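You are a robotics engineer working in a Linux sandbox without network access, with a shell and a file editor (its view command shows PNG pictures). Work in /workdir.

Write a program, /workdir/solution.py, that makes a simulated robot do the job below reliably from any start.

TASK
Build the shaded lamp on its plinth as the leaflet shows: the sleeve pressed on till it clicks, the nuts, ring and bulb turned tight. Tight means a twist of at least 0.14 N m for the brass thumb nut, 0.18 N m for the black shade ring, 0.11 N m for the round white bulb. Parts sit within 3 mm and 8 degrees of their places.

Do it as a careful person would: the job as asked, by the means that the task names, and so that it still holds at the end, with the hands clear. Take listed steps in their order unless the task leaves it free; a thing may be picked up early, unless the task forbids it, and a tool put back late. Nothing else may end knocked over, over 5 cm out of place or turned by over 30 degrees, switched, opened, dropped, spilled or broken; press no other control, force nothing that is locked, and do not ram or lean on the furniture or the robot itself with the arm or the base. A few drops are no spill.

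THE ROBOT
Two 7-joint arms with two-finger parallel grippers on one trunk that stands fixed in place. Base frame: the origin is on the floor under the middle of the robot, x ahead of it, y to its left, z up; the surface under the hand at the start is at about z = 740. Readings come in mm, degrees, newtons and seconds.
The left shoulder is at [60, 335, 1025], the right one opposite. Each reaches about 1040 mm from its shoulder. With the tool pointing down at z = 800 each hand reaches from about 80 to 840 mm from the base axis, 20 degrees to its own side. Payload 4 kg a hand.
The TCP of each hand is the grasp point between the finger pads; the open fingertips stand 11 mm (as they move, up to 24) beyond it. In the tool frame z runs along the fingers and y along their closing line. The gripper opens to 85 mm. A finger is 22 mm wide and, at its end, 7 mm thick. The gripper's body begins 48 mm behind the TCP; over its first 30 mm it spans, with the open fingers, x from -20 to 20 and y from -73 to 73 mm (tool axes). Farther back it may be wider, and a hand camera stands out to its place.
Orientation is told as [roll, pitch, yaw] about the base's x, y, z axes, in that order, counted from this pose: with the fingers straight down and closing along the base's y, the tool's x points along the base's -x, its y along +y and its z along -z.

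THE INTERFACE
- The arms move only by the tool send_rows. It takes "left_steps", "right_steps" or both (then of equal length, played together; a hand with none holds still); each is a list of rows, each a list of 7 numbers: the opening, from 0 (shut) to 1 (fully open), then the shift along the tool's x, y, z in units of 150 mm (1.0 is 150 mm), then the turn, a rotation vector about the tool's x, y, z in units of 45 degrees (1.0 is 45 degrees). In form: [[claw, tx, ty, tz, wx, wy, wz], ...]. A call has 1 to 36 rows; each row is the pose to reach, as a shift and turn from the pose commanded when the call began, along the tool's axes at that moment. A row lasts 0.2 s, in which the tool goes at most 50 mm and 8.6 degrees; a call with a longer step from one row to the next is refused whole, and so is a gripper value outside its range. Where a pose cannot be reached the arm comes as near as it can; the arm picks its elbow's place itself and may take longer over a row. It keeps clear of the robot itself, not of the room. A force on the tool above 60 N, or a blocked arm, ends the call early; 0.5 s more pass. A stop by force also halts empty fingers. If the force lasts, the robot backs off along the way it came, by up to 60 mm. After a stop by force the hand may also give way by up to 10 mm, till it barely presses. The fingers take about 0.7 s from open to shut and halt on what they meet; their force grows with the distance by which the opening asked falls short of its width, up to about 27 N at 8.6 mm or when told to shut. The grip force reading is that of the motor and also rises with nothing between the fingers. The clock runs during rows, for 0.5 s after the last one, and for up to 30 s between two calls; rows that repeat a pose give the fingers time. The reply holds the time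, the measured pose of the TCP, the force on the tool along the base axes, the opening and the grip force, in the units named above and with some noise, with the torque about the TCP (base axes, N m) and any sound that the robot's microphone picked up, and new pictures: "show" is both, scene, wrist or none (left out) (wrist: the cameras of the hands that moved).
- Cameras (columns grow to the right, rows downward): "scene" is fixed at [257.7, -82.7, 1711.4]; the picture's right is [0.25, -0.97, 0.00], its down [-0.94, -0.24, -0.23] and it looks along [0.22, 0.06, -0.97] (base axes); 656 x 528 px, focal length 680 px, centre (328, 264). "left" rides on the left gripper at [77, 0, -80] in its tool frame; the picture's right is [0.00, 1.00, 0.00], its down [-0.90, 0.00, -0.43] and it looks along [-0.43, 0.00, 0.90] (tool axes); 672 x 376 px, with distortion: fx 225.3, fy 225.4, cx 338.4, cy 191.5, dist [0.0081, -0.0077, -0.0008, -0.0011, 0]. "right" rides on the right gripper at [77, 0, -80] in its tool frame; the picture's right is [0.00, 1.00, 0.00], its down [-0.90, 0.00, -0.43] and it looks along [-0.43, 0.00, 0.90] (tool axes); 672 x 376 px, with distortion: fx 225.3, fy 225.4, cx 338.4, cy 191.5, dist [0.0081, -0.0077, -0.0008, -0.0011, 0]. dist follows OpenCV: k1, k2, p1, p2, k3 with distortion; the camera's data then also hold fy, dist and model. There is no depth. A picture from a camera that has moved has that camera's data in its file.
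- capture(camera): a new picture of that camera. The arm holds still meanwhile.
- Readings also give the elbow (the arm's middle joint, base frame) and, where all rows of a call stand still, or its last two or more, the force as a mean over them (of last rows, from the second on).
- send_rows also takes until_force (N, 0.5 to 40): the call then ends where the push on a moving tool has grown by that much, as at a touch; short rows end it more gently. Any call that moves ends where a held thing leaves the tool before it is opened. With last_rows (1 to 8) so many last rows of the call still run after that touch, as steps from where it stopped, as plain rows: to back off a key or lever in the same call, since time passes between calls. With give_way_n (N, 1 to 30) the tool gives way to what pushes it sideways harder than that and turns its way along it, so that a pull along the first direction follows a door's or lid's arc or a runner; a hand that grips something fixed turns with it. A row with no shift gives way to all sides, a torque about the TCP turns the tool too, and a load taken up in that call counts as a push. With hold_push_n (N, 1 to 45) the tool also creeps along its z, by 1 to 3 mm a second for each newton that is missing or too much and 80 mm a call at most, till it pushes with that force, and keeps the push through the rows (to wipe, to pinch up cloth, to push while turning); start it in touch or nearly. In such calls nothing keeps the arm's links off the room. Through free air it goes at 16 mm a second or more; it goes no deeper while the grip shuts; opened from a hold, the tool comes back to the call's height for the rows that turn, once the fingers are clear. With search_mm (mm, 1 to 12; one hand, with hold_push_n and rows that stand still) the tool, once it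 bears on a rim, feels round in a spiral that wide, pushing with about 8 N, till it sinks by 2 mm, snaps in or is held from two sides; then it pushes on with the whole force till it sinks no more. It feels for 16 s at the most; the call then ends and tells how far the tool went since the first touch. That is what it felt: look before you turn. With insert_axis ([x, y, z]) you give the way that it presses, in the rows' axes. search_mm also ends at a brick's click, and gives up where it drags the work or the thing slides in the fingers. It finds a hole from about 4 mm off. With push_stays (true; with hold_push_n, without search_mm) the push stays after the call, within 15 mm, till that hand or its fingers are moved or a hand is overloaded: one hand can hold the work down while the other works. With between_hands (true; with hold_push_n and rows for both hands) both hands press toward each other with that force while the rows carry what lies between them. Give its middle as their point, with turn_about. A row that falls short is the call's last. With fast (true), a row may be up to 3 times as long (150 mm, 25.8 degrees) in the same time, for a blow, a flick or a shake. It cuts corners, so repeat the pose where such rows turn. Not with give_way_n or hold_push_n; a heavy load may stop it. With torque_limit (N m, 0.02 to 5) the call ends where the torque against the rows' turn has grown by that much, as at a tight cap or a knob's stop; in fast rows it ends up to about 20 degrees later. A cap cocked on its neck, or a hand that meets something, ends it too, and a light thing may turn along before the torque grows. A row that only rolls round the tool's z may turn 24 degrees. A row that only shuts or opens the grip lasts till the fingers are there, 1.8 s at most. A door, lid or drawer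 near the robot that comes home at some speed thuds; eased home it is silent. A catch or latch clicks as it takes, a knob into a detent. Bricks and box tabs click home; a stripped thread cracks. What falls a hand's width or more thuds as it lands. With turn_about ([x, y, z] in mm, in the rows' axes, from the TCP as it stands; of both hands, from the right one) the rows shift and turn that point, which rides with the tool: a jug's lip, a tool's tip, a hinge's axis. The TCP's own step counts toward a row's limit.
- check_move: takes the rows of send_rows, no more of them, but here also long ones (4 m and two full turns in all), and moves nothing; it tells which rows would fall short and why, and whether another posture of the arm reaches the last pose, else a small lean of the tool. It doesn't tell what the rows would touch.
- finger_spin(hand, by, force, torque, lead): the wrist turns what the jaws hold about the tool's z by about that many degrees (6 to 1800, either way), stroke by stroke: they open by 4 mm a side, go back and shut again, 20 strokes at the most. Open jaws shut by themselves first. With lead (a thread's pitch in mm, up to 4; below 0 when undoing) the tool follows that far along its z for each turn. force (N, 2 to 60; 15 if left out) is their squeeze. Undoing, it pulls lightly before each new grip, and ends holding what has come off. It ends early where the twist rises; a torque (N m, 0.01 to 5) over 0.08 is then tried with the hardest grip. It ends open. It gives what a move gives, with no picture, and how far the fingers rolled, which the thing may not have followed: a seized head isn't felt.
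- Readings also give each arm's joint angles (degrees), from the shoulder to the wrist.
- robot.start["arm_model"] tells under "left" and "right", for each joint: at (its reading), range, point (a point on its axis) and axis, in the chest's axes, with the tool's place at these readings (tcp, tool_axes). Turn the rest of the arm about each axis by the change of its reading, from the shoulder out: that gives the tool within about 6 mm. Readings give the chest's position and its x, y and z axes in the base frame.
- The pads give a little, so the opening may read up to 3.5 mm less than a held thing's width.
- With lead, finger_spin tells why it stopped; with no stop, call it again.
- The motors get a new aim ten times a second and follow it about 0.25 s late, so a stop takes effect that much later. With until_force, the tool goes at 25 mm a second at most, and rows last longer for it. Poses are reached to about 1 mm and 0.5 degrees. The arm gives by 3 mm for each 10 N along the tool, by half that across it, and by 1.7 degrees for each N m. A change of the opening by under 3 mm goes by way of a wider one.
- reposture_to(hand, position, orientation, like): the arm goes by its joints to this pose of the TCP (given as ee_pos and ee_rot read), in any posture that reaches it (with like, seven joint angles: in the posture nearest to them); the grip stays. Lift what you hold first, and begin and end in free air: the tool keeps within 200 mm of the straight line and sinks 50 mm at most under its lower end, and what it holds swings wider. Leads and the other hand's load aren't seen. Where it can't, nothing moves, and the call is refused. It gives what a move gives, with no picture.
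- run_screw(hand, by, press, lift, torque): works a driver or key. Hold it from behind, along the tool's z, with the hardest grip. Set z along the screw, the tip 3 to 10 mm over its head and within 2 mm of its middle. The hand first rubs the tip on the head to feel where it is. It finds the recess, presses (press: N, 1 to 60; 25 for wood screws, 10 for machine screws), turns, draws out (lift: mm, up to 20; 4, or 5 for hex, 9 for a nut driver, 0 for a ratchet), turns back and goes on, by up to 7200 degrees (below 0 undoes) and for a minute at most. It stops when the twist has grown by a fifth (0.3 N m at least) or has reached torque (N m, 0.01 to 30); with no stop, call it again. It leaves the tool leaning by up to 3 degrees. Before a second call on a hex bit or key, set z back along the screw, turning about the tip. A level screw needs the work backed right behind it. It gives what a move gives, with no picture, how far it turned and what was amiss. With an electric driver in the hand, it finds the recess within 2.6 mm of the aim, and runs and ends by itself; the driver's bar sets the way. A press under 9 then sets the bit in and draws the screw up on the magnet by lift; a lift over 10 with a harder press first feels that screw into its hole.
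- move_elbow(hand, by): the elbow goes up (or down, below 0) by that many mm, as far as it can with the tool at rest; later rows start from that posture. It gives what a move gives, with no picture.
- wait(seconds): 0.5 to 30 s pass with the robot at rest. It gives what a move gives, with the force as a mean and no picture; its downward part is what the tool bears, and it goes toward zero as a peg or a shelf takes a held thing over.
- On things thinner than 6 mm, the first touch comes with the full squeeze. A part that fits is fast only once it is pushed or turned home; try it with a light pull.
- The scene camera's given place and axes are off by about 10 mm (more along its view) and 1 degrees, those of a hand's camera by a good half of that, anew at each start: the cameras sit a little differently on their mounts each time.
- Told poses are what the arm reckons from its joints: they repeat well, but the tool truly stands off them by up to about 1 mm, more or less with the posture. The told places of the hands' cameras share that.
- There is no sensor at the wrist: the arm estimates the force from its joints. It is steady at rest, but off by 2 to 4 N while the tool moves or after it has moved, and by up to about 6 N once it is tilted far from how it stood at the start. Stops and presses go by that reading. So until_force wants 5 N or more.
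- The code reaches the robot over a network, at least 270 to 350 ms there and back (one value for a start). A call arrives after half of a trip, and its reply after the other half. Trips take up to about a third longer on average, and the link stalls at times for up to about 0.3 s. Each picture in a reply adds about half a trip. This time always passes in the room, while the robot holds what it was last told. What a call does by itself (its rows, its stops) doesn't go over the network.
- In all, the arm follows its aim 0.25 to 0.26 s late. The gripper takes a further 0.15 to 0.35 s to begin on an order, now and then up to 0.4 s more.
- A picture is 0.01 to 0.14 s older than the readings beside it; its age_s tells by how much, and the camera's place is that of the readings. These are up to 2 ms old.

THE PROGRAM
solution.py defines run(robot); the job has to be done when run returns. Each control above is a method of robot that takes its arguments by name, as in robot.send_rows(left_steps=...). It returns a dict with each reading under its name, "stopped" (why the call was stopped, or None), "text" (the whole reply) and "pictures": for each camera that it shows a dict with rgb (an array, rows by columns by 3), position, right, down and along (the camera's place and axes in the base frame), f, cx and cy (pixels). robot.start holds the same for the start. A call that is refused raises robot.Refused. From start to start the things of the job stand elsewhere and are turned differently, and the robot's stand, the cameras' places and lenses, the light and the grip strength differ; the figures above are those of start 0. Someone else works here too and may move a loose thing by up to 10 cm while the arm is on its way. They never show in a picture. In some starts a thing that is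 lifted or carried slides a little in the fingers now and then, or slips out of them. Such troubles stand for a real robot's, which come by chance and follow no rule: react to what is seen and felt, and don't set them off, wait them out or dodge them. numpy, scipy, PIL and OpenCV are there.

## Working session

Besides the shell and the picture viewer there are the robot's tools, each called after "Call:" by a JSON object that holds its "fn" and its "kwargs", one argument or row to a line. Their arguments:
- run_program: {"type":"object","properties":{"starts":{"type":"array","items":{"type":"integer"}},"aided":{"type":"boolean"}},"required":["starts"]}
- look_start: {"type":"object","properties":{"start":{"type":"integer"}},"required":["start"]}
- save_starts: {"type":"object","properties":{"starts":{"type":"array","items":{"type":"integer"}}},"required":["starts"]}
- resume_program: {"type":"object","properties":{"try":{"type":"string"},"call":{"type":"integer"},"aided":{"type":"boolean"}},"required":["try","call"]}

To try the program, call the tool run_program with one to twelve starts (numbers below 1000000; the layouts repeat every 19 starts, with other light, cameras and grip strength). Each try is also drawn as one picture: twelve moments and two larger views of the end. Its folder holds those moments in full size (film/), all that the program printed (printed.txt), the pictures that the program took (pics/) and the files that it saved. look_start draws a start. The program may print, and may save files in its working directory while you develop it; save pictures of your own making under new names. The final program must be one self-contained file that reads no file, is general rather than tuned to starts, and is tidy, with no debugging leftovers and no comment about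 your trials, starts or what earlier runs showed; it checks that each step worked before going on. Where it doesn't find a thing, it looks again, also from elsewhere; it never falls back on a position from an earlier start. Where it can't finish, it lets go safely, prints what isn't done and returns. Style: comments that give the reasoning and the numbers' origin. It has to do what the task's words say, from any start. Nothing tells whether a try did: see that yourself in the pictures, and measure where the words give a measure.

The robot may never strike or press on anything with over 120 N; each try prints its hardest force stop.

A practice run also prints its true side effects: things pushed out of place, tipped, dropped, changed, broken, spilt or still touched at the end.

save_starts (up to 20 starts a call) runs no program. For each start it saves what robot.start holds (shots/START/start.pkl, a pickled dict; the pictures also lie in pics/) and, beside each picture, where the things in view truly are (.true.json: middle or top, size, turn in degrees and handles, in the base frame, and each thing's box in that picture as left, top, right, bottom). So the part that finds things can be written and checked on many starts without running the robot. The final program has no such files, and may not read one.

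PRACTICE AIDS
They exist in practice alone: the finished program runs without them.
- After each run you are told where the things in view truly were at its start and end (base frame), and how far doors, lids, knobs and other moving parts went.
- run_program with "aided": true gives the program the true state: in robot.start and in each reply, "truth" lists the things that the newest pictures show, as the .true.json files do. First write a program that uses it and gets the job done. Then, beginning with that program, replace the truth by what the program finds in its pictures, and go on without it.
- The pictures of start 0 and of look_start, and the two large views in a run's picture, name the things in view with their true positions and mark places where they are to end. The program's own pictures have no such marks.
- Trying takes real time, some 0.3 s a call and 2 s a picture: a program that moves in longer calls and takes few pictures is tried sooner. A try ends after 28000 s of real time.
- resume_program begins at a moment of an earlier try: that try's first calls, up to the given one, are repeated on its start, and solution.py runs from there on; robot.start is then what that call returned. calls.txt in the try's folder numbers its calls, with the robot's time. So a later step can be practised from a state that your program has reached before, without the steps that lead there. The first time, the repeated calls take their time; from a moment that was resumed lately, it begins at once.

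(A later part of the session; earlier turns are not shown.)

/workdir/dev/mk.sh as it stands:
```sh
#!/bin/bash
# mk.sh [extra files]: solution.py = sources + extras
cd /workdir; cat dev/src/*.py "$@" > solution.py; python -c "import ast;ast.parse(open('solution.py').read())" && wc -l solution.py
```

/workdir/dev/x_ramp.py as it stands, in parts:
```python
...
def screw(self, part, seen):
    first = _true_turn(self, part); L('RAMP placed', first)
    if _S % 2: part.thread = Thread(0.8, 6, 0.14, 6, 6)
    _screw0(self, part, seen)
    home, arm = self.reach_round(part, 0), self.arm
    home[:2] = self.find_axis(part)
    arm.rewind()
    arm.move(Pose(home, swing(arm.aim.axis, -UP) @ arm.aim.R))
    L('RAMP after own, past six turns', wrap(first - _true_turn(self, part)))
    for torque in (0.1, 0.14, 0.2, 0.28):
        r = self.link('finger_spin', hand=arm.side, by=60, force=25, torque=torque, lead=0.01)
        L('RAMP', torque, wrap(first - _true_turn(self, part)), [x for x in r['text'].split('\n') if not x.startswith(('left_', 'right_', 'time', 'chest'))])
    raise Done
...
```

```bash
cd /workdir && grep -n "def squeeze" -A32 dev/src/*.py | cut -d- -f3- | cut -c1-170; grep -n "def roll" -A26 dev/src/*.py | cut -d- -f3- | cut -c1-170; sed -n 35,72p dev/src/b_shapes.py
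```

```text
dev/src/e_arm.py:180:    def squeeze(self, width, force):
        """The fingers' force grows evenly, to their full strength at 8.6 mm; friction takes 1.3 N.
        They would strike a firm grip at speed, so they stop first at the least step short of it."""
        opening = width - 8.6 * (force + 1.3) / self.strength
        for _ in range(3):
            if force > 6:
                self.grip(opening + 3.1)
            self.grip(opening)
            if self.grip_force < force + 10 or force > 15:
                return
            self.grip(width + 7)    # now and then the gripper shuts with its full force instead
        raise Trouble('the gripper will not close lightly')

    def roll(self, degrees, pitch=0.0, rate=12, **options):
        """Turns the tool about its z, following a thread of that pitch, and returns how far it got.
        Above 14 degrees a row the last joint can't keep up, and the whole arm swings to help it."""
        start, count = self.aim, math.ceil(abs(degrees) / rate)
        self.send([[self.opening / 85, 0, 0, float(pitch * part / 360 / 150), 0, 0, float(part / 45)]
                   for part in degrees * np.arange(1, count + 1) / count], 'asked|left the tool', **options)
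        x, y, _ = start.R.T @ self.aim.R[:, 0]
        return degrees / 2 + wrap(math.degrees(math.atan2(y, x)) - degrees / 2)

    def rewind(self):
        """Rolls back for a full stroke. The last joint, of +-175 degrees, takes 0.9 of a roll."""
        if self.wound > -120:
            self.roll((-135 - self.wound) / 0.9)

    def unwind(self, x=400):
        """Takes a plain posture high over the bench, whatever way the joints were wound."""
        self.link('reposture_to', hand=self.side, position=[x, 260 * self.out, 1060],
                  orientation=[0, 8, 25 * self.out], like=[-10, 25, -30, 85, 10, 75, 125])
        self.aim = self.pose

dev/src/e_arm.py:193:    def roll(self, degrees, pitch=0.0, rate=12, **options):
        """Turns the tool about its z, following a thread of that pitch, and returns how far it got.
        Above 14 degrees a row the last joint can't keep up, and the whole arm swings to help it."""
        start, count = self.aim, math.ceil(abs(degrees) / rate)
        self.send([[self.opening / 85, 0, 0, float(pitch * part / 360 / 150), 0, 0, float(part / 45)]
                   for part in degrees * np.arange(1, count + 1) / count], 'asked|left the tool', **options)
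        x, y, _ = start.R.T @ self.aim.R[:, 0]
        return degrees / 2 + wrap(math.degrees(math.atan2(y, x)) - degrees / 2)

    def rewind(self):
        """Rolls back for a full stroke. The last joint, of +-175 degrees, takes 0.9 of a roll."""
        if self.wound > -120:
            self.roll((-135 - self.wound) / 0.9)

    def unwind(self, x=400):
        """Takes a plain posture high over the bench, whatever way the joints were wound."""
        self.link('reposture_to', hand=self.side, position=[x, 260 * self.out, 1060],
                  orientation=[0, 8, 25 * self.out], like=[-10, 25, -30, 85, 10, 75, 125])
        self.aim = self.pose

    def view(self, picture=None):
        """A new picture, or a given one, with what the hand and its load hide marked."""
        picture = picture or self.link('capture', camera=self.side)['pictures'][self.side]
        # The camera's told place and the TCP's can disagree by half a mm. The TCP is what counts,
        # and the camera's stated place on the hand is, in its own axes, 35 up and 105.4 back.
        place = self.pose.p - 35 * np.array(picture['down']) - 105.4 * np.array(picture['along'])
        view = View(dict(picture, position=place), self.mount)
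    @property
    def length(self):
        return self.pitch * self.turns


@dataclass(eq=False)
class Part:
    name: str
    shape: Shape
    colour: str
    seat: tuple             # its origin when it is home, in the plinth's frame
    entry: float            # how far above that it first meets what it goes on
    grip: tuple             # height of the grasp on its axis, width there, how far the tips pass it
    thread: Thread = None
    pose: Pose = None       # None while it is not known
    placed: bool = False    # it has been put on the lamp
    left: float = 0         # of its thread, reckoned from the turns made since
    tight: bool = False
    home: bool = False      # it was seen to be on its seat
    tried: tuple = ()       # the tool's poses and openings at which it has been grasped or missed
    lost_at: Pose = None    # where it was last known to be
    cleared: tuple = ()     # the parts that were moved to get at it


def kit():
    """The parts in the leaflet's order. Seats and entries follow from how the shapes stack up,
    a thread's pitch and turns from how the part sinks as it is turned."""
    return [Part('holder', HOLDER, 'white', (0, 0, 22), 13, (4, 44, 2.5)),
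            *[Part('thumb nut', NUT, 'brass', (x, 0, 28), 7, (8, 21.8, 3.5), Thread(0.8, 6, 0.14, 10, 19))
              for x in (-STUD, STUD)],
            Part('insert', INSERT, 'beige', (0, 0, 28), 8, (14, 28, 4)),
            Part('sleeve', SLEEVE, 'black', (0, 0, 36), 10, (31, 39, 8)),
            Part('shade', SHADE, 'white', (0, 0, 53.5), 22.5, (16.2, 3, 6.6)),
            Part('shade ring', RING, 'black', (0, 0, 54.6), 21.4, (9, 55.4, 3), Thread(2.6, 3, 0.18, 4.5, 10)),
            Part('bulb', BULB, 'white', (0, 0, 46.6), 29.4, (56, 44.4, 12), Thread(3.6, 2.5, 0.11, 2.3, 9.5))]
```

```bash
cd /workdir && tail -45 runs/054_start266/log.txt | cut -c1-220; nproc
```

```text
 360/ 629    168 L 2  [575.1, -84.9, 809.2] [0.0, -0.2, -84.3] F [-1.4, -1.1, -1.2] Tz 0.13 w 29.6 0.0 j [72, -122]  
 360/ 631    pic left
 363/ 633    170 L 8  [574.4, -85.8, 809.3] [0.1, -0.1, -174.5] F [-0.4, -1.2, -0.6] Tz 0.05 w 29.9 0.0 j [70, -40]  
 363/ 635    pic left
 366/ 638    172 L 8  [574.9, -85.3, 809.0] [-0.1, 0.3, 95.4] F [-1.6, -0.4, -1.3] Tz -0.03 w 29.6 0.1 j [69, 42]  
 366/ 639    pic left
 369/ 643    174 L 8  [574.8, -84.6, 808.4] [-0.3, 0.0, 5.7] F [-0.8, 1.9, -0.7] Tz 0.04 w 29.6 0.1 j [71, 124]  
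 369/ 645    pic left
 369/ 645  < find_axis [574.97 -85.12] was [575.0, -85.1, 784.7] z 784.4 share 0.13 [575.5, -84.7, 790.4] tilt 0 | err [0.5, 1.3, 4.4] true tilt 0
 376/ 653    176 L 25  [574.3, -85.6, 808.4] [-0.1, -0.1, -66.1] F [-0.7, 0.2, -1.6] Tz 0.04 w 29.6 0.0 j [73, -138]  
 376/ 655    pic left
 376/ 655 RAMP after own, past six turns 34.0
 389/ 685    178 L finger_spin  [574.7, -85.6, 809.2] [-0.1, -0.1, -67.1] F [-1.3, -1.0, -1.2] Tz -0.03 w 31.3 0.0 j [73, -138] t the wrist rose to the torque asked for ['fingers rolled: 1.0', 'strokes: 2']
 389/ 687    pic left
 389/ 687 RAMP 0.1 35.0 ['fingers rolled: 1.0', 'strokes: 2', 'stopped: the twist at the wrist rose to the torque asked for']
 402/ 719    180 L finger_spin  [574.7, -85.9, 809.0] [-0.1, -0.3, -72.8] F [-0.8, 0.7, -1.2] Tz -0.03 w 31.6 0.1 j [72, -132] t the wrist rose to the torque asked for ['fingers rolled: 2.0', 'strokes: 2']
 402/ 720    pic left
 402/ 720 RAMP 0.14 40.0 ['fingers rolled: 2.0', 'strokes: 2', 'stopped: the twist at the wrist rose to the torque asked for']
 414/ 749    182 L finger_spin  [573.7, -86.2, 809.6] [0.0, -0.4, -78.2] F [0.0, -1.4, -0.8] Tz 0.09 w 31.3 0.0 j [72, -127] t the wrist rose to the torque asked for ['fingers rolled: 2.0', 'strokes: 2']
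 414/ 751    pic left
 414/ 751 RAMP 0.2 45.0 ['fingers rolled: 2.0', 'strokes: 2', 'stopped: the twist at the wrist rose to the torque asked for']
 427/ 778    184 L finger_spin  [574.3, -85.5, 810.0] [0.2, -0.4, -85.7] F [1.1, 0.2, -0.3] Tz 0.08 w 31.3 0.0 j [71, -120] t the wrist rose to the torque asked for ['fingers rolled: 2.0', 'strokes: 2']
 427/ 779    pic left
 427/ 779 RAMP 0.28 52.0 ['fingers rolled: 2.0', 'strokes: 2', 'stopped: the twist at the wrist rose to the torque asked for']
 427/ 779 Traceback (most recent call last):
  File "solution.py", line 1874, in run
    try: _run(robot)
         ~~~~^^^^^^^
  File "solution.py", line 1772, in run
    job.build()
    ~~~~~~~~~^^
  File "solution.py", line 1759, in build
    self.mount(part)
    ~~~~~~~~~~^^^^^^
  File "solution.py", line 1867, in mount
    pickle.dump(_state(self), open(f'state_{_N[0]}.pkl', 'wb')); L('=== mount', part.name, 'at call', _N[0]); _mount(self, part)
                                                                                                              ~~~~~~^^^^^^^^^^^^
  File "solution.py", line 1720, in mount
    self.screw(part, left)
    ~~~~~~~~~~^^^^^^^^^^^^
  File "solution.py", line 1904, in screw
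    raise Done
<run_path>.Done

 427/ 779 aim error median [0.3  0.25 0.25]
2
```

```bash
cd /workdir && sed -i 's/    if _S % 2: part.thread = Thread(0.8, 6, 0.14, 6, 6)/    part.thread = Thread(0.8, 6, 0.14, 10, 25)/; s/for torque in (0.1, 0.14, 0.2, 0.28):/for torque in (0.14, 0.2, 0.28):/' dev/x_ramp.py && sed -i "s/    first = _true_turn(self, part); L('RAMP placed', first)/    first = _true_turn(self, part); L('RAMP placed', first, 'strength', self.arm.strength)/" dev/x_ramp.py && dev/mk.sh dev/hooks.py dev/x_ramp.py && tail -22 solution.py | head -8
```

```text
1905 solution.py


_screw0 = Job.screw; _S = int(os.getcwd().split('start')[-1]) if 'start' in os.getcwd() else 0
def _true_turn(job, part):
    job.link('capture', camera=job.arm.side)
    T = [t for t in _TR['now'] if _KEY[part.name] in t['name']]
    return min(T, key=lambda t: np.linalg.norm(job.seat(part).p - t['centre']))['yaw'] if T else None
class Done(Exception): pass
```

Call:
{"fn": "run_program", "kwargs": {
  "starts": [266,267,272,271],
  "aided": true
}}

```text
start 266: the program ran to its end; ended at 418 s after 179 calls; force stops 0; side effects: none; picture: runs/055_start266/film.png
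truly, at the start (base frame, mm): porcelain lamp holder middle [600.0, 183.0, 759.0], turned -74.0 degrees; contact insert middle [500.0, 200.0, 761.0], turned -132.0 degrees; enamel lamp shade middle [581.0, -222.0, 763.0], turned -104.0 degrees; brass thumb nut middle [374.0, 177.0, 746.0], turned 19.0 degrees; brass thumb nut middle [477.0, -153.0, 758.0], turned -45.0 degrees; black holder sleeve middle [431.0, 95.0, 772.0], turned -157.0 degrees; black shade ring middle [440.0, -29.0, 758.0], turned 110.0 degrees; round white bulb middle [462.0, -290.0, 791.0], turned -141.0 degrees; orange pin keeper middle [535.0, -363.0, 758.0], turned -90.0 degrees; lamp plinth middle [575.0, -40.0, 769.0], turned -90.0 degrees; shaded lamp work board middle [525.0, -40.0, 757.0], turned -90.0 degrees; flat mains blade middle [545.0, -421.0, 766.0], turned -90.0 degrees; green circuit board middle [465.0, -425.0, 766.0], turned -90.0 degrees; flat mains blade middle [545.0, -459.0, 766.0], turned -90.0 degrees; shaded lamp leaflet middle [781.0, -57.0, 873.0], turned -87.0 degrees; night light back shell middle [541.0, -555.0, 783.0], turned -90.0 degrees
truly, at the end (base frame, mm): porcelain lamp holder middle [574.0, -39.0, 781.0], turned -88.0 degrees; enamel lamp shade middle [581.0, -222.0, 763.0], turned -104.0 degrees; brass thumb nut middle [575.0, -85.0, 786.0], turned 28.0 degrees; brass thumb nut middle [477.0, -153.0, 758.0], turned -45.0 degrees; black shade ring middle [440.0, -29.0, 758.0], turned 110.0 degrees; round white bulb middle [462.0, -290.0, 791.0], turned -141.0 degrees; lamp plinth middle [574.0, -39.0, 769.0], turned -89.0 degrees; shaded lamp work board middle [525.0, -40.0, 757.0], turned -90.0 degrees; shaded lamp leaflet middle [781.0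, -57.0, 873.0], turned -87.0 degrees; orange pin keeper middle [535.0, -363.0, 758.0], turned -90.0 degrees; green circuit board middle [465.0, -425.0, 766.0], turned -90.0 degrees; flat mains blade middle [545.0, -459.0, 766.0], turned -90.0 degrees; flat mains blade middle [545.0, -421.0, 766.0], turned -90.0 degrees; black panda ear middle [424.0, -605.0, 763.0], turned -90.0 degrees; night light back shell middle [541.0, -555.0, 783.0], turned -90.0 degrees; night light work board middle [500.0, -555.0, 759.0], turned -90.0 degrees
e 1772, in run
    job.build()
    ~~~~~~~~~^^
  File "solution.py", line 1759, in build
    self.mount(part)
    ~~~~~~~~~~^^^^^^
  File "solution.py", line 1867, in mount
    pickle.dump(_state(self), open(f'state_{_N[0]}.pkl', 'wb')); L('=== mount', part.name, 'at call', _N[0]); _mount(self, part)
                                                                                                              ~~~~~~^^^^^^^^^^^^
  File "solution.py", line 1720, in mount
    self.screw(part, left)
    ~~~~~~~~~~^^^^^^^^^^^^
  File "solution.py", line 1904, in screw
    raise Done
<run_path>.Done

start 267: the program ran to its end; ended at 388 s after 176 calls; force stops 0; side effects: none; picture: runs/055_start267/film.png
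truly, at the start (base frame, mm): porcelain lamp holder middle [450.0, 145.0, 759.0], turned -90.0 degrees; contact insert middle [450.0, -142.0, 761.0], turned 151.0 degrees; enamel lamp shade middle [425.0, -235.0, 763.0], turned -90.0 degrees; brass thumb nut middle [256.0, 24.0, 758.0], turned 5.0 degrees; brass thumb nut middle [224.0, 88.0, 746.0], turned -16.0 degrees; black holder sleeve middle [329.0, 15.0, 772.0], turned 80.0 degrees; black shade ring middle [304.0, -120.0, 758.0], turned 71.0 degrees; round white bulb middle [255.0, -271.0, 791.0], turned 162.0 degrees; orange pin keeper middle [385.0, -363.0, 758.0], turned -90.0 degrees; shaded lamp leaflet middle [653.0, -53.0, 873.0], turned -91.0 degrees; flat mains blade middle [395.0, -421.0, 766.0], turned -90.0 degrees; lamp plinth middle [425.0, -40.0, 769.0], turned -90.0 degrees; flat mains blade middle [395.0, -459.0, 766.0], turned -90.0 degrees; green circuit board middle [315.0, -425.0, 766.0], turned -90.0 degrees; shaded lamp work board middle [375.0, -40.0, 757.0], turned -90.0 degrees; night light leaflet middle [604.0, -555.0, 873.0], turned -90.0 degrees
truly, at the end (base frame, mm): porcelain lamp holder middle [425.0, -40.0, 781.0], turned -91.0 degrees; contact insert middle [422.0, -153.0, 761.0], turned 152.0 degrees; enamel lamp shade middle [425.0, -235.0, 763.0], turned -90.0 degrees; brass thumb nut middle [256.0, 24.0, 758.0], turned 5.0 degrees; brass thumb nut middle [424.0, -86.0, 786.0], turned 13.0 degrees; black holder sleeve middle [329.0, 15.0, 772.0], turned 80.0 degrees; black shade ring middle [304.0, -120.0, 758.0], turned 71.0 degrees; round white bulb middle [255.0, -271.0, 791.0], turned 162.0 degrees; lamp plinth middle [425.0, -40.0, 769.0], turned -91.0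 degrees; shaded lamp work board middle [375.0, -40.0, 757.0], turned -90.0 degrees; shaded lamp leaflet middle [653.0, -53.0, 873.0], turned -91.0 degrees; orange pin keeper middle [385.0, -363.0, 758.0], turned -90.0 degrees; flat mains blade middle [395.0, -421.0, 766.0], turned -90.0 degrees; green circuit board middle [315.0, -425.0, 766.0], turned -90.0 degrees; flat mains blade middle [395.0, -459.0, 766.0], turned -90.0 degrees
e 1772, in run
    job.build()
    ~~~~~~~~~^^
  File "solution.py", line 1759, in build
    self.mount(part)
    ~~~~~~~~~~^^^^^^
  File "solution.py", line 1867, in mount
    pickle.dump(_state(self), open(f'state_{_N[0]}.pkl', 'wb')); L('=== mount', part.name, 'at call', _N[0]); _mount(self, part)
                                                                                                              ~~~~~~^^^^^^^^^^^^
  File "solution.py", line 1720, in mount
    self.screw(part, left)
    ~~~~~~~~~~^^^^^^^^^^^^
  File "solution.py", line 1904, in screw
    raise Done
<run_path>.Done

start 272: the program ran to its end; ended at 378 s after 175 calls; force stops 0; side effects: none; picture: runs/055_start272/film.png
truly, at the start (base frame, mm): porcelain lamp holder middle [470.0, 206.0, 759.0], turned -158.0 degrees; contact insert middle [277.0, 52.0, 749.0], turned -32.0 degrees; enamel lamp shade middle [475.0, -135.0, 763.0], turned -90.0 degrees; brass thumb nut middle [336.0, 30.0, 758.0], turned 130.0 degrees; brass thumb nut middle [380.0, 23.0, 758.0], turned 100.0 degrees; black holder sleeve middle [458.0, 288.0, 772.0], turned 87.0 degrees; black shade ring middle [355.0, 93.0, 758.0], turned 87.0 degrees; round white bulb middle [283.0, -142.0, 779.0], turned 165.0 degrees; orange pin keeper middle [435.0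, -263.0, 758.0], turned -90.0 degrees; flat mains blade middle [445.0, -321.0, 766.0], turned -90.0 degrees; flat mains blade middle [445.0, -359.0, 766.0], turned -90.0 degrees; shaded lamp leaflet middle [674.0, 26.0, 873.0], turned -93.0 degrees; green circuit board middle [365.0, -325.0, 766.0], turned -90.0 degrees; lamp plinth middle [475.0, 60.0, 769.0], turned -90.0 degrees; night light leaflet middle [654.0, -455.0, 873.0], turned -90.0 degrees; night light back shell middle [441.0, -455.0, 783.0], turned -90.0 degrees
truly, at the end (base frame, mm): porcelain lamp holder middle [475.0, 61.0, 781.0], turned -91.0 degrees; contact insert middle [277.0, 52.0, 749.0], turned -32.0 degrees; enamel lamp shade middle [475.0, -135.0, 763.0], turned -90.0 degrees; brass thumb nut middle [474.0, 14.0, 786.0], turned 136.0 degrees; brass thumb nut middle [380.0, 23.0, 758.0], turned 100.0 degrees; black holder sleeve middle [458.0, 288.0, 772.0], turned 87.0 degrees; black shade ring middle [355.0, 93.0, 758.0], turned 87.0 degrees; round white bulb middle [283.0, -142.0, 779.0], turned 165.0 degrees; lamp plinth middle [475.0, 60.0, 769.0], turned -91.0 degrees; shaded lamp work board middle [425.0, 60.0, 757.0], turned -90.0 degrees; shaded lamp leaflet middle [674.0, 26.0, 873.0], turned -93.0 degrees; orange pin keeper middle [435.0, -263.0, 758.0], turned -90.0 degrees; flat mains blade middle [445.0, -321.0, 766.0], turned -90.0 degrees; green circuit board middle [365.0, -325.0, 766.0], turned -90.0 degrees; flat mains blade middle [445.0, -359.0, 766.0], turned -90.0 degrees
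e 1772, in run
    job.build()
    ~~~~~~~~~^^
  File "solution.py", line 1759, in build
    self.mount(part)
    ~~~~~~~~~~^^^^^^
  File "solution.py", line 1867, in mount
    pickle.dump(_state(self), open(f'state_{_N[0]}.pkl', 'wb')); L('=== mount', part.name, 'at call', _N[0]); _mount(self, part)
                                                                                                              ~~~~~~^^^^^^^^^^^^
  File "solution.py", line 1720, in mount
    self.screw(part, left)
    ~~~~~~~~~~^^^^^^^^^^^^
  File "solution.py", line 1904, in screw
    raise Done
<run_path>.Done

start 271: the program ran to its end; ended at 388 s after 176 calls; force stops 0; side effects: none; picture: runs/055_start271/film.png
truly, at the start (base frame, mm): porcelain lamp holder middle [550.0, 145.0, 759.0], turned -90.0 degrees; contact insert middle [331.0, -11.0, 749.0], turned -27.0 degrees; enamel lamp shade middle [525.0, -235.0, 763.0], turned -90.0 degrees; brass thumb nut middle [610.0, 71.0, 750.0], turned 85.0 degrees; brass thumb nut middle [437.0, -48.0, 758.0], turned 51.0 degrees; black holder sleeve middle [404.0, 210.0, 772.0], turned -166.0 degrees; black shade ring middle [480.0, 73.0, 758.0], turned 95.0 degrees; round white bulb middle [334.0, -152.0, 779.0], turned -42.0 degrees; orange pin keeper middle [485.0, -363.0, 758.0], turned -90.0 degrees; lamp plinth middle [525.0, -40.0, 769.0], turned -90.0 degrees; flat mains blade middle [495.0, -421.0, 766.0], turned -90.0 degrees; shaded lamp work board middle [475.0, -40.0, 757.0], turned -90.0 degrees; green circuit board middle [415.0, -425.0, 766.0], turned -90.0 degrees; flat mains blade middle [495.0, -459.0, 766.0], turned -90.0 degrees; shaded lamp leaflet middle [753.0, -65.0,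 873.0], turned -92.0 degrees
truly, at the end (base frame, mm): porcelain lamp holder middle [525.0, -40.0, 781.0], turned -91.0 degrees; contact insert middle [331.0, -11.0, 749.0], turned -27.0 degrees; enamel lamp shade middle [525.0, -235.0, 763.0], turned -90.0 degrees; brass thumb nut middle [610.0, 71.0, 750.0], turned 85.0 degrees; brass thumb nut middle [524.0, -86.0, 786.0], turned 74.0 degrees; black holder sleeve middle [404.0, 210.0, 772.0], turned -166.0 degrees; black shade ring middle [480.0, 73.0, 758.0], turned 95.0 degrees; lamp plinth middle [525.0, -40.0, 769.0], turned -91.0 degrees; shaded lamp work board middle [475.0, -40.0, 757.0], turned -90.0 degrees; shaded lamp leaflet middle [753.0, -65.0, 873.0], turned -92.0 degrees; orange pin keeper middle [485.0, -363.0, 758.0], turned -90.0 degrees; green circuit board middle [415.0, -425.0, 766.0], turned -90.0 degrees; flat mains blade middle [495.0, -459.0, 766.0], turned -90.0 degrees; flat mains blade middle [495.0, -421.0, 766.0], turned -90.0 degrees; night light back shell middle [491.0, -555.0, 783.0], turned -90.0 degrees; black panda ear middle [374.0, -605.0, 763.0], turned -90.0 degrees
e 1772, in run
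    job.build()
    ~~~~~~~~~^^
  File "solution.py", line 1759, in build
    self.mount(part)
    ~~~~~~~~~~^^^^^^
  File "solution.py", line 1867, in mount
    pickle.dump(_state(self), open(f'state_{_N[0]}.pkl', 'wb')); L('=== mount', part.name, 'at call', _N[0]); _mount(self, part)
                                                                                                              ~~~~~~^^^^^^^^^^^^
  File "solution.py", line 1720, in mount
    self.screw(part, left)
    ~~~~~~~~~~^^^^^^^^^^^^
  File "solution.py", line 1904, in screw
    raise Done
<run_path>.Done
```

```bash
cd /workdir && cp w/final_052.py solution.py; for d in runs/055_*; do echo $d; grep -h RAMP $d/log.txt | cut -c1-200; grep -B16 "RAMP after own" $d/log.txt | head -0; done; for d in runs/055_*; do echo $d;  awk '/RAMP placed/{f=1} f' $d/log.txt | grep -E " (L|R) [0-9]" | awk '{ for(i=1;i<=NF;i++) if($i=="w" && $(i+2)>14) print }' | cut -c1-150; done; grep -il "crack" runs/055_*/log.txt runs/054_*/log.txt
```

```text
runs/055_start266
 181/ 271 RAMP placed 81.0 strength 42.1
 378/ 591 RAMP after own, past six turns 41.0
 391/ 618 RAMP 0.14 41.0 ['fingers rolled: 2.0', 'strokes: 2', 'stopped: the twist at the wrist rose to the torque asked for']
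 404/ 642 RAMP 0.2 47.0 ['fingers rolled: 2.0', 'strokes: 2', 'stopped: the twist at the wrist rose to the torque asked for']
 417/ 669 RAMP 0.28 53.0 ['fingers rolled: 2.0', 'strokes: 2', 'stopped: the twist at the wrist rose to the torque asked for']
runs/055_start267
 160/ 259 RAMP placed 51.0 strength 24.3
 345/ 589 RAMP after own, past six turns 33.0
 358/ 615 RAMP 0.14 35.0 ['fingers rolled: 2.0', 'strokes: 2', 'stopped: the twist at the wrist rose to the torque asked for']
 370/ 638 RAMP 0.2 36.0 ['fingers rolled: 2.0', 'strokes: 2', 'stopped: the twist at the wrist rose to the torque asked for']
 387/ 672 RAMP 0.28 38.0 ['fingers rolled: 60.0', 'strokes: 3']
runs/055_start271
 164/ 253 RAMP placed 109.0 strength 20.4
 354/ 561 RAMP after own, past six turns 31.0
 367/ 585 RAMP 0.14 32.0 ['fingers rolled: 12.0', 'strokes: 2', 'stopped: the twist at the wrist rose to the torque asked for']
 380/ 611 RAMP 0.2 34.0 ['fingers rolled: 2.0', 'strokes: 2', 'stopped: the twist at the wrist rose to the torque asked for']
 387/ 626 RAMP 0.28 35.0 ['fingers rolled: 60.0', 'strokes: 1']
runs/055_start272
 159/ 251 RAMP placed 174.0 strength 23.9
 344/ 553 RAMP after own, past six turns 35.0
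 358/ 582 RAMP 0.14 36.0 ['fingers rolled: 22.0', 'strokes: 2', 'stopped: the twist at the wrist rose to the torque asked for']
 370/ 608 RAMP 0.2 38.0 ['fingers rolled: 2.0', 'strokes: 2', 'stopped: the twist at the wrist rose to the torque asked for']
 378/ 624 RAMP 0.28 38.0 ['fingers rolled: 60.0', 'strokes: 1']
runs/055_start266
 341/ 534    151 L 1  [575.2, -85.1, 808.6] [0.2, -0.2, -62.3] F [-1.1, 0.4, -0.9] Tz 0.01 w 21.8 27.7 j [74, -139]  
 342/ 538    152 L 3  [575.3, -85.2, 808.5] [0.2, -0.2, -77.1] F [0.8, -1.2, -1.8] Tz 0.15 w 21.1 25.6 j [74, -125]  
 344/ 542    153 L 3  [575.0, -85.0, 808.5] [0.2, -0.1, -91.8] F [0.9, -0.4, -0.3] Tz 0.31 w 20.4 23.2 j [73, -112]  
 345/ 546    154 L 3  [574.9, -85.3, 808.4] [-0.2, 0.0, -106.7] F [-2.7, -0.1, 1.4] Tz 0.24 w 20.4 23.5 j [73, -98]  
 347/ 552    155 L 3  [574.9, -85.4, 808.3] [-0.2, -0.1, -121.8] F [-2.7, 1.0, -1.6] Tz 0.12 w 20.7 24.7 j [73, -84]  
 349/ 558    156 L 3  [575.3, -84.8, 808.2] [-0.2, 0.1, -136.9] F [-0.9, -0.7, -2.0] Tz 0.22 w 22.1 24.8 j [72, -70]  
runs/055_start267
 307/ 524    147 R 1  [425.3, -86.1, 808.4] [-0.1, -0.2, -122.8] F [-0.1, -0.1, 1.0] Tz 0.04 w 22.1 18.8 j [41, 2]  
 308/ 528    148 R 1  [425.3, -86.1, 808.4] [-0.1, -0.2, -122.8] F [0.2, 0.0, 1.1] Tz 0.07 w 22.1 23.5 j [41, 2]  
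 310/ 532    149 R 3  [425.1, -86.0, 808.3] [0.1, -0.2, -137.7] F [-2.2, -0.4, -0.1] Tz -0.03 w 22.1 23.3 j [40, -9]  
 311/ 537    150 R 3  [424.9, -85.7, 808.3] [-0.1, -0.3, -152.8] F [-3.7, -0.1, 1.2] Tz 0.15 w 22.1 24.3 j [39, -20]  
 313/ 541    151 R 3  [425.7, -85.7, 808.2] [0.3, 0.1, -167.9] F [-2.1, -0.2, 2.4] Tz -0.1 w 21.1 21.4 j [39, -32]  
 314/ 546    152 R 3  [425.6, -85.8, 808.2] [0.0, 0.0, 177.6] F [-2.3, 0.3, 1.9] Tz 0.31 w 20.5 21.0 j [38, -43]  
 316/ 550    153 R 3  [425.7, -86.2, 808.1] [-0.1, 0.0, 162.3] F [-0.9, -0.6, 1.1] Tz 0.13 w 21.8 23.2 j [38, -54]  
runs/055_start271
 318/ 508    148 L 1  [525.5, -86.0, 808.5] [0.0, 0.0, 171.6] F [-1.5, 0.9, -0.7] Tz 0.05 w 20.4 20.8 j [64, -22]  
 319/ 510    149 L 1  [525.5, -86.0, 808.5] [0.0, 0.0, 171.6] F [-1.5, 0.7, -0.8] Tz 0.04 w 20.4 20.8 j [64, -22]  
 320/ 513    150 L 3  [525.2, -85.8, 808.5] [0.0, 0.0, 156.8] F [0.0, 2.0, -0.7] Tz 0.18 w 20.4 20.5 j [63, -9]  
 322/ 518    151 L 3  [524.5, -85.9, 808.6] [-0.2, -0.2, 141.8] F [-1.6, 3.2, 1.1] Tz 0.09 w 20.8 21.0 j [63, 4]  
 323/ 521    152 L 3  [525.2, -87.1, 808.5] [-0.1, 0.3, 126.8] F [-0.4, -2.2, -0.1] Tz 0.03 w 22.0 21.0 j [62, 17]  
 324/ 525    153 L 3  [524.6, -86.4, 808.5] [0.1, 0.1, 111.2] F [-1.8, -1.1, -0.4] Tz -0.19 w 21.6 21.0 j [62, 31]  
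runs/055_start272
 309/ 504    148 R 1  [473.7, 14.7, 808.3] [0.1, 0.0, -116.8] F [-1.5, -0.7, 1.5] Tz -0.05 w 20.4 23.6 j [51, 11]  
 310/ 508    149 R 3  [473.6, 14.9, 808.3] [0.0, 0.0, -131.5] F [-1.1, -0.9, 1.4] Tz -0.04 w 20.4 23.9 j [50, 0]  
 312/ 511    150 R 3  [473.6, 15.2, 808.3] [-0.2, -0.2, -146.5] F [-3.6, -0.9, 2.2] Tz 0.16 w 20.4 23.3 j [50, -12]  
 313/ 516    151 R 3  [473.8, 15.4, 808.4] [0.0, 0.0, -161.6] F [-0.5, 2.6, 1.3] Tz 0.19 w 21.2 23.6 j [50, -25]  
 315/ 520    152 R 3  [474.3, 15.3, 808.2] [0.0, -0.2, -176.8] F [-1.4, 2.2, 1.3] Tz 0.17 w 22.0 23.9 j [50, -37]  
```

```bash
cd /workdir && sed -i 's/Thread(0.8, 6, 0.14, 10, 19)/Thread(0.8, 6, 0.14, 10, 25)/' dev/src/b_shapes.py && sed -n 24,38p dev/src/b_shapes.py && dev/mk.sh && diff solution.py w/final_052.py; cp solution.py w/final_056.py; python -c "import ast;ast.parse(open('solution.py').read())"
```

```text
                    (19.5, 67.2), (11.2, 75.5), (0, 78.5)], ball=(22.5, 56, 44)))


@dataclass
class Thread:
    pitch: float
    turns: float            # from its start to its seat
    tight: float            # N m, as the task asks
    light: float            # N, the grip that runs it down
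    firm: float             # N, a grip that slips at about twice the twist asked (friction 0.6)

    @property
    def length(self):
        return self.pitch * self.turns

1782 solution.py
323c323
<             *[Part('thumb nut', NUT, 'brass', (x, 0, 28), 7, (8, 21.8, 3.5), Thread(0.8, 6, 0.14, 10, 25))
---
>             *[Part('thumb nut', NUT, 'brass', (x, 0, 28), 7, (8, 21.8, 3.5), Thread(0.8, 6, 0.14, 10, 19))
```

```bash
cd /workdir && sed -i 's/# N, a grip that slips at about twice the twist asked (friction 0.6)/# N, a grip that slips at up to twice the twist asked (friction 0.6)/' dev/src/b_shapes.py && dev/mk.sh && cp solution.py w/final_056.py && diff solution.py w/final_052.py; grep -n -i -E "truth|aided|pickle|open\(|start [0-9]|run [0-9]{2,3}|trial" solution.py | head; sed -n 1,30p solution.py
```

```text
1782 solution.py
293c293
<     firm: float             # N, a grip that slips at up to twice the twist asked (friction 0.6)
---
>     firm: float             # N, a grip that slips at about twice the twist asked (friction 0.6)
323c323
<             *[Part('thumb nut', NUT, 'brass', (x, 0, 28), 7, (8, 21.8, 3.5), Thread(0.8, 6, 0.14, 10, 25))
---
>             *[Part('thumb nut', NUT, 'brass', (x, 0, 28), 7, (8, 21.8, 3.5), Thread(0.8, 6, 0.14, 10, 19))
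"""Builds the shaded lamp in the leaflet's order: holder, two nuts, insert, sleeve, shade, ring, bulb.

The hand cameras are calibrated on the bench, and each part is found by fitting its shape to their
pictures. It is looked at again before it is grasped, in the fingers, and once it is on the lamp;
the sleeve must be heard to click, and a thread must be felt to hold. A step that goes amiss is
taken up again from wherever the part has got to. Lengths are in mm and angles in degrees.
"""
import itertools
import math
import re
from dataclasses import dataclass
from functools import lru_cache

import cv2
import numpy as np
from scipy.optimize import least_squares
from scipy.spatial.transform import Rotation

# ---------------------------------------------------------------- geometry

UP = np.array([0.0, 0.0, 1.0])
TOOL_DOWN = np.diag([-1.0, 1.0, -1.0])      # the tool's axes at roll = pitch = yaw = 0


def unit(v):
    return v / (np.linalg.norm(v, axis=-1, keepdims=True) + 1e-9)


def turn(axis, degrees):
    return Rotation.from_rotvec(np.asarray(axis, float) * degrees, degrees=True).as_matrix()
```

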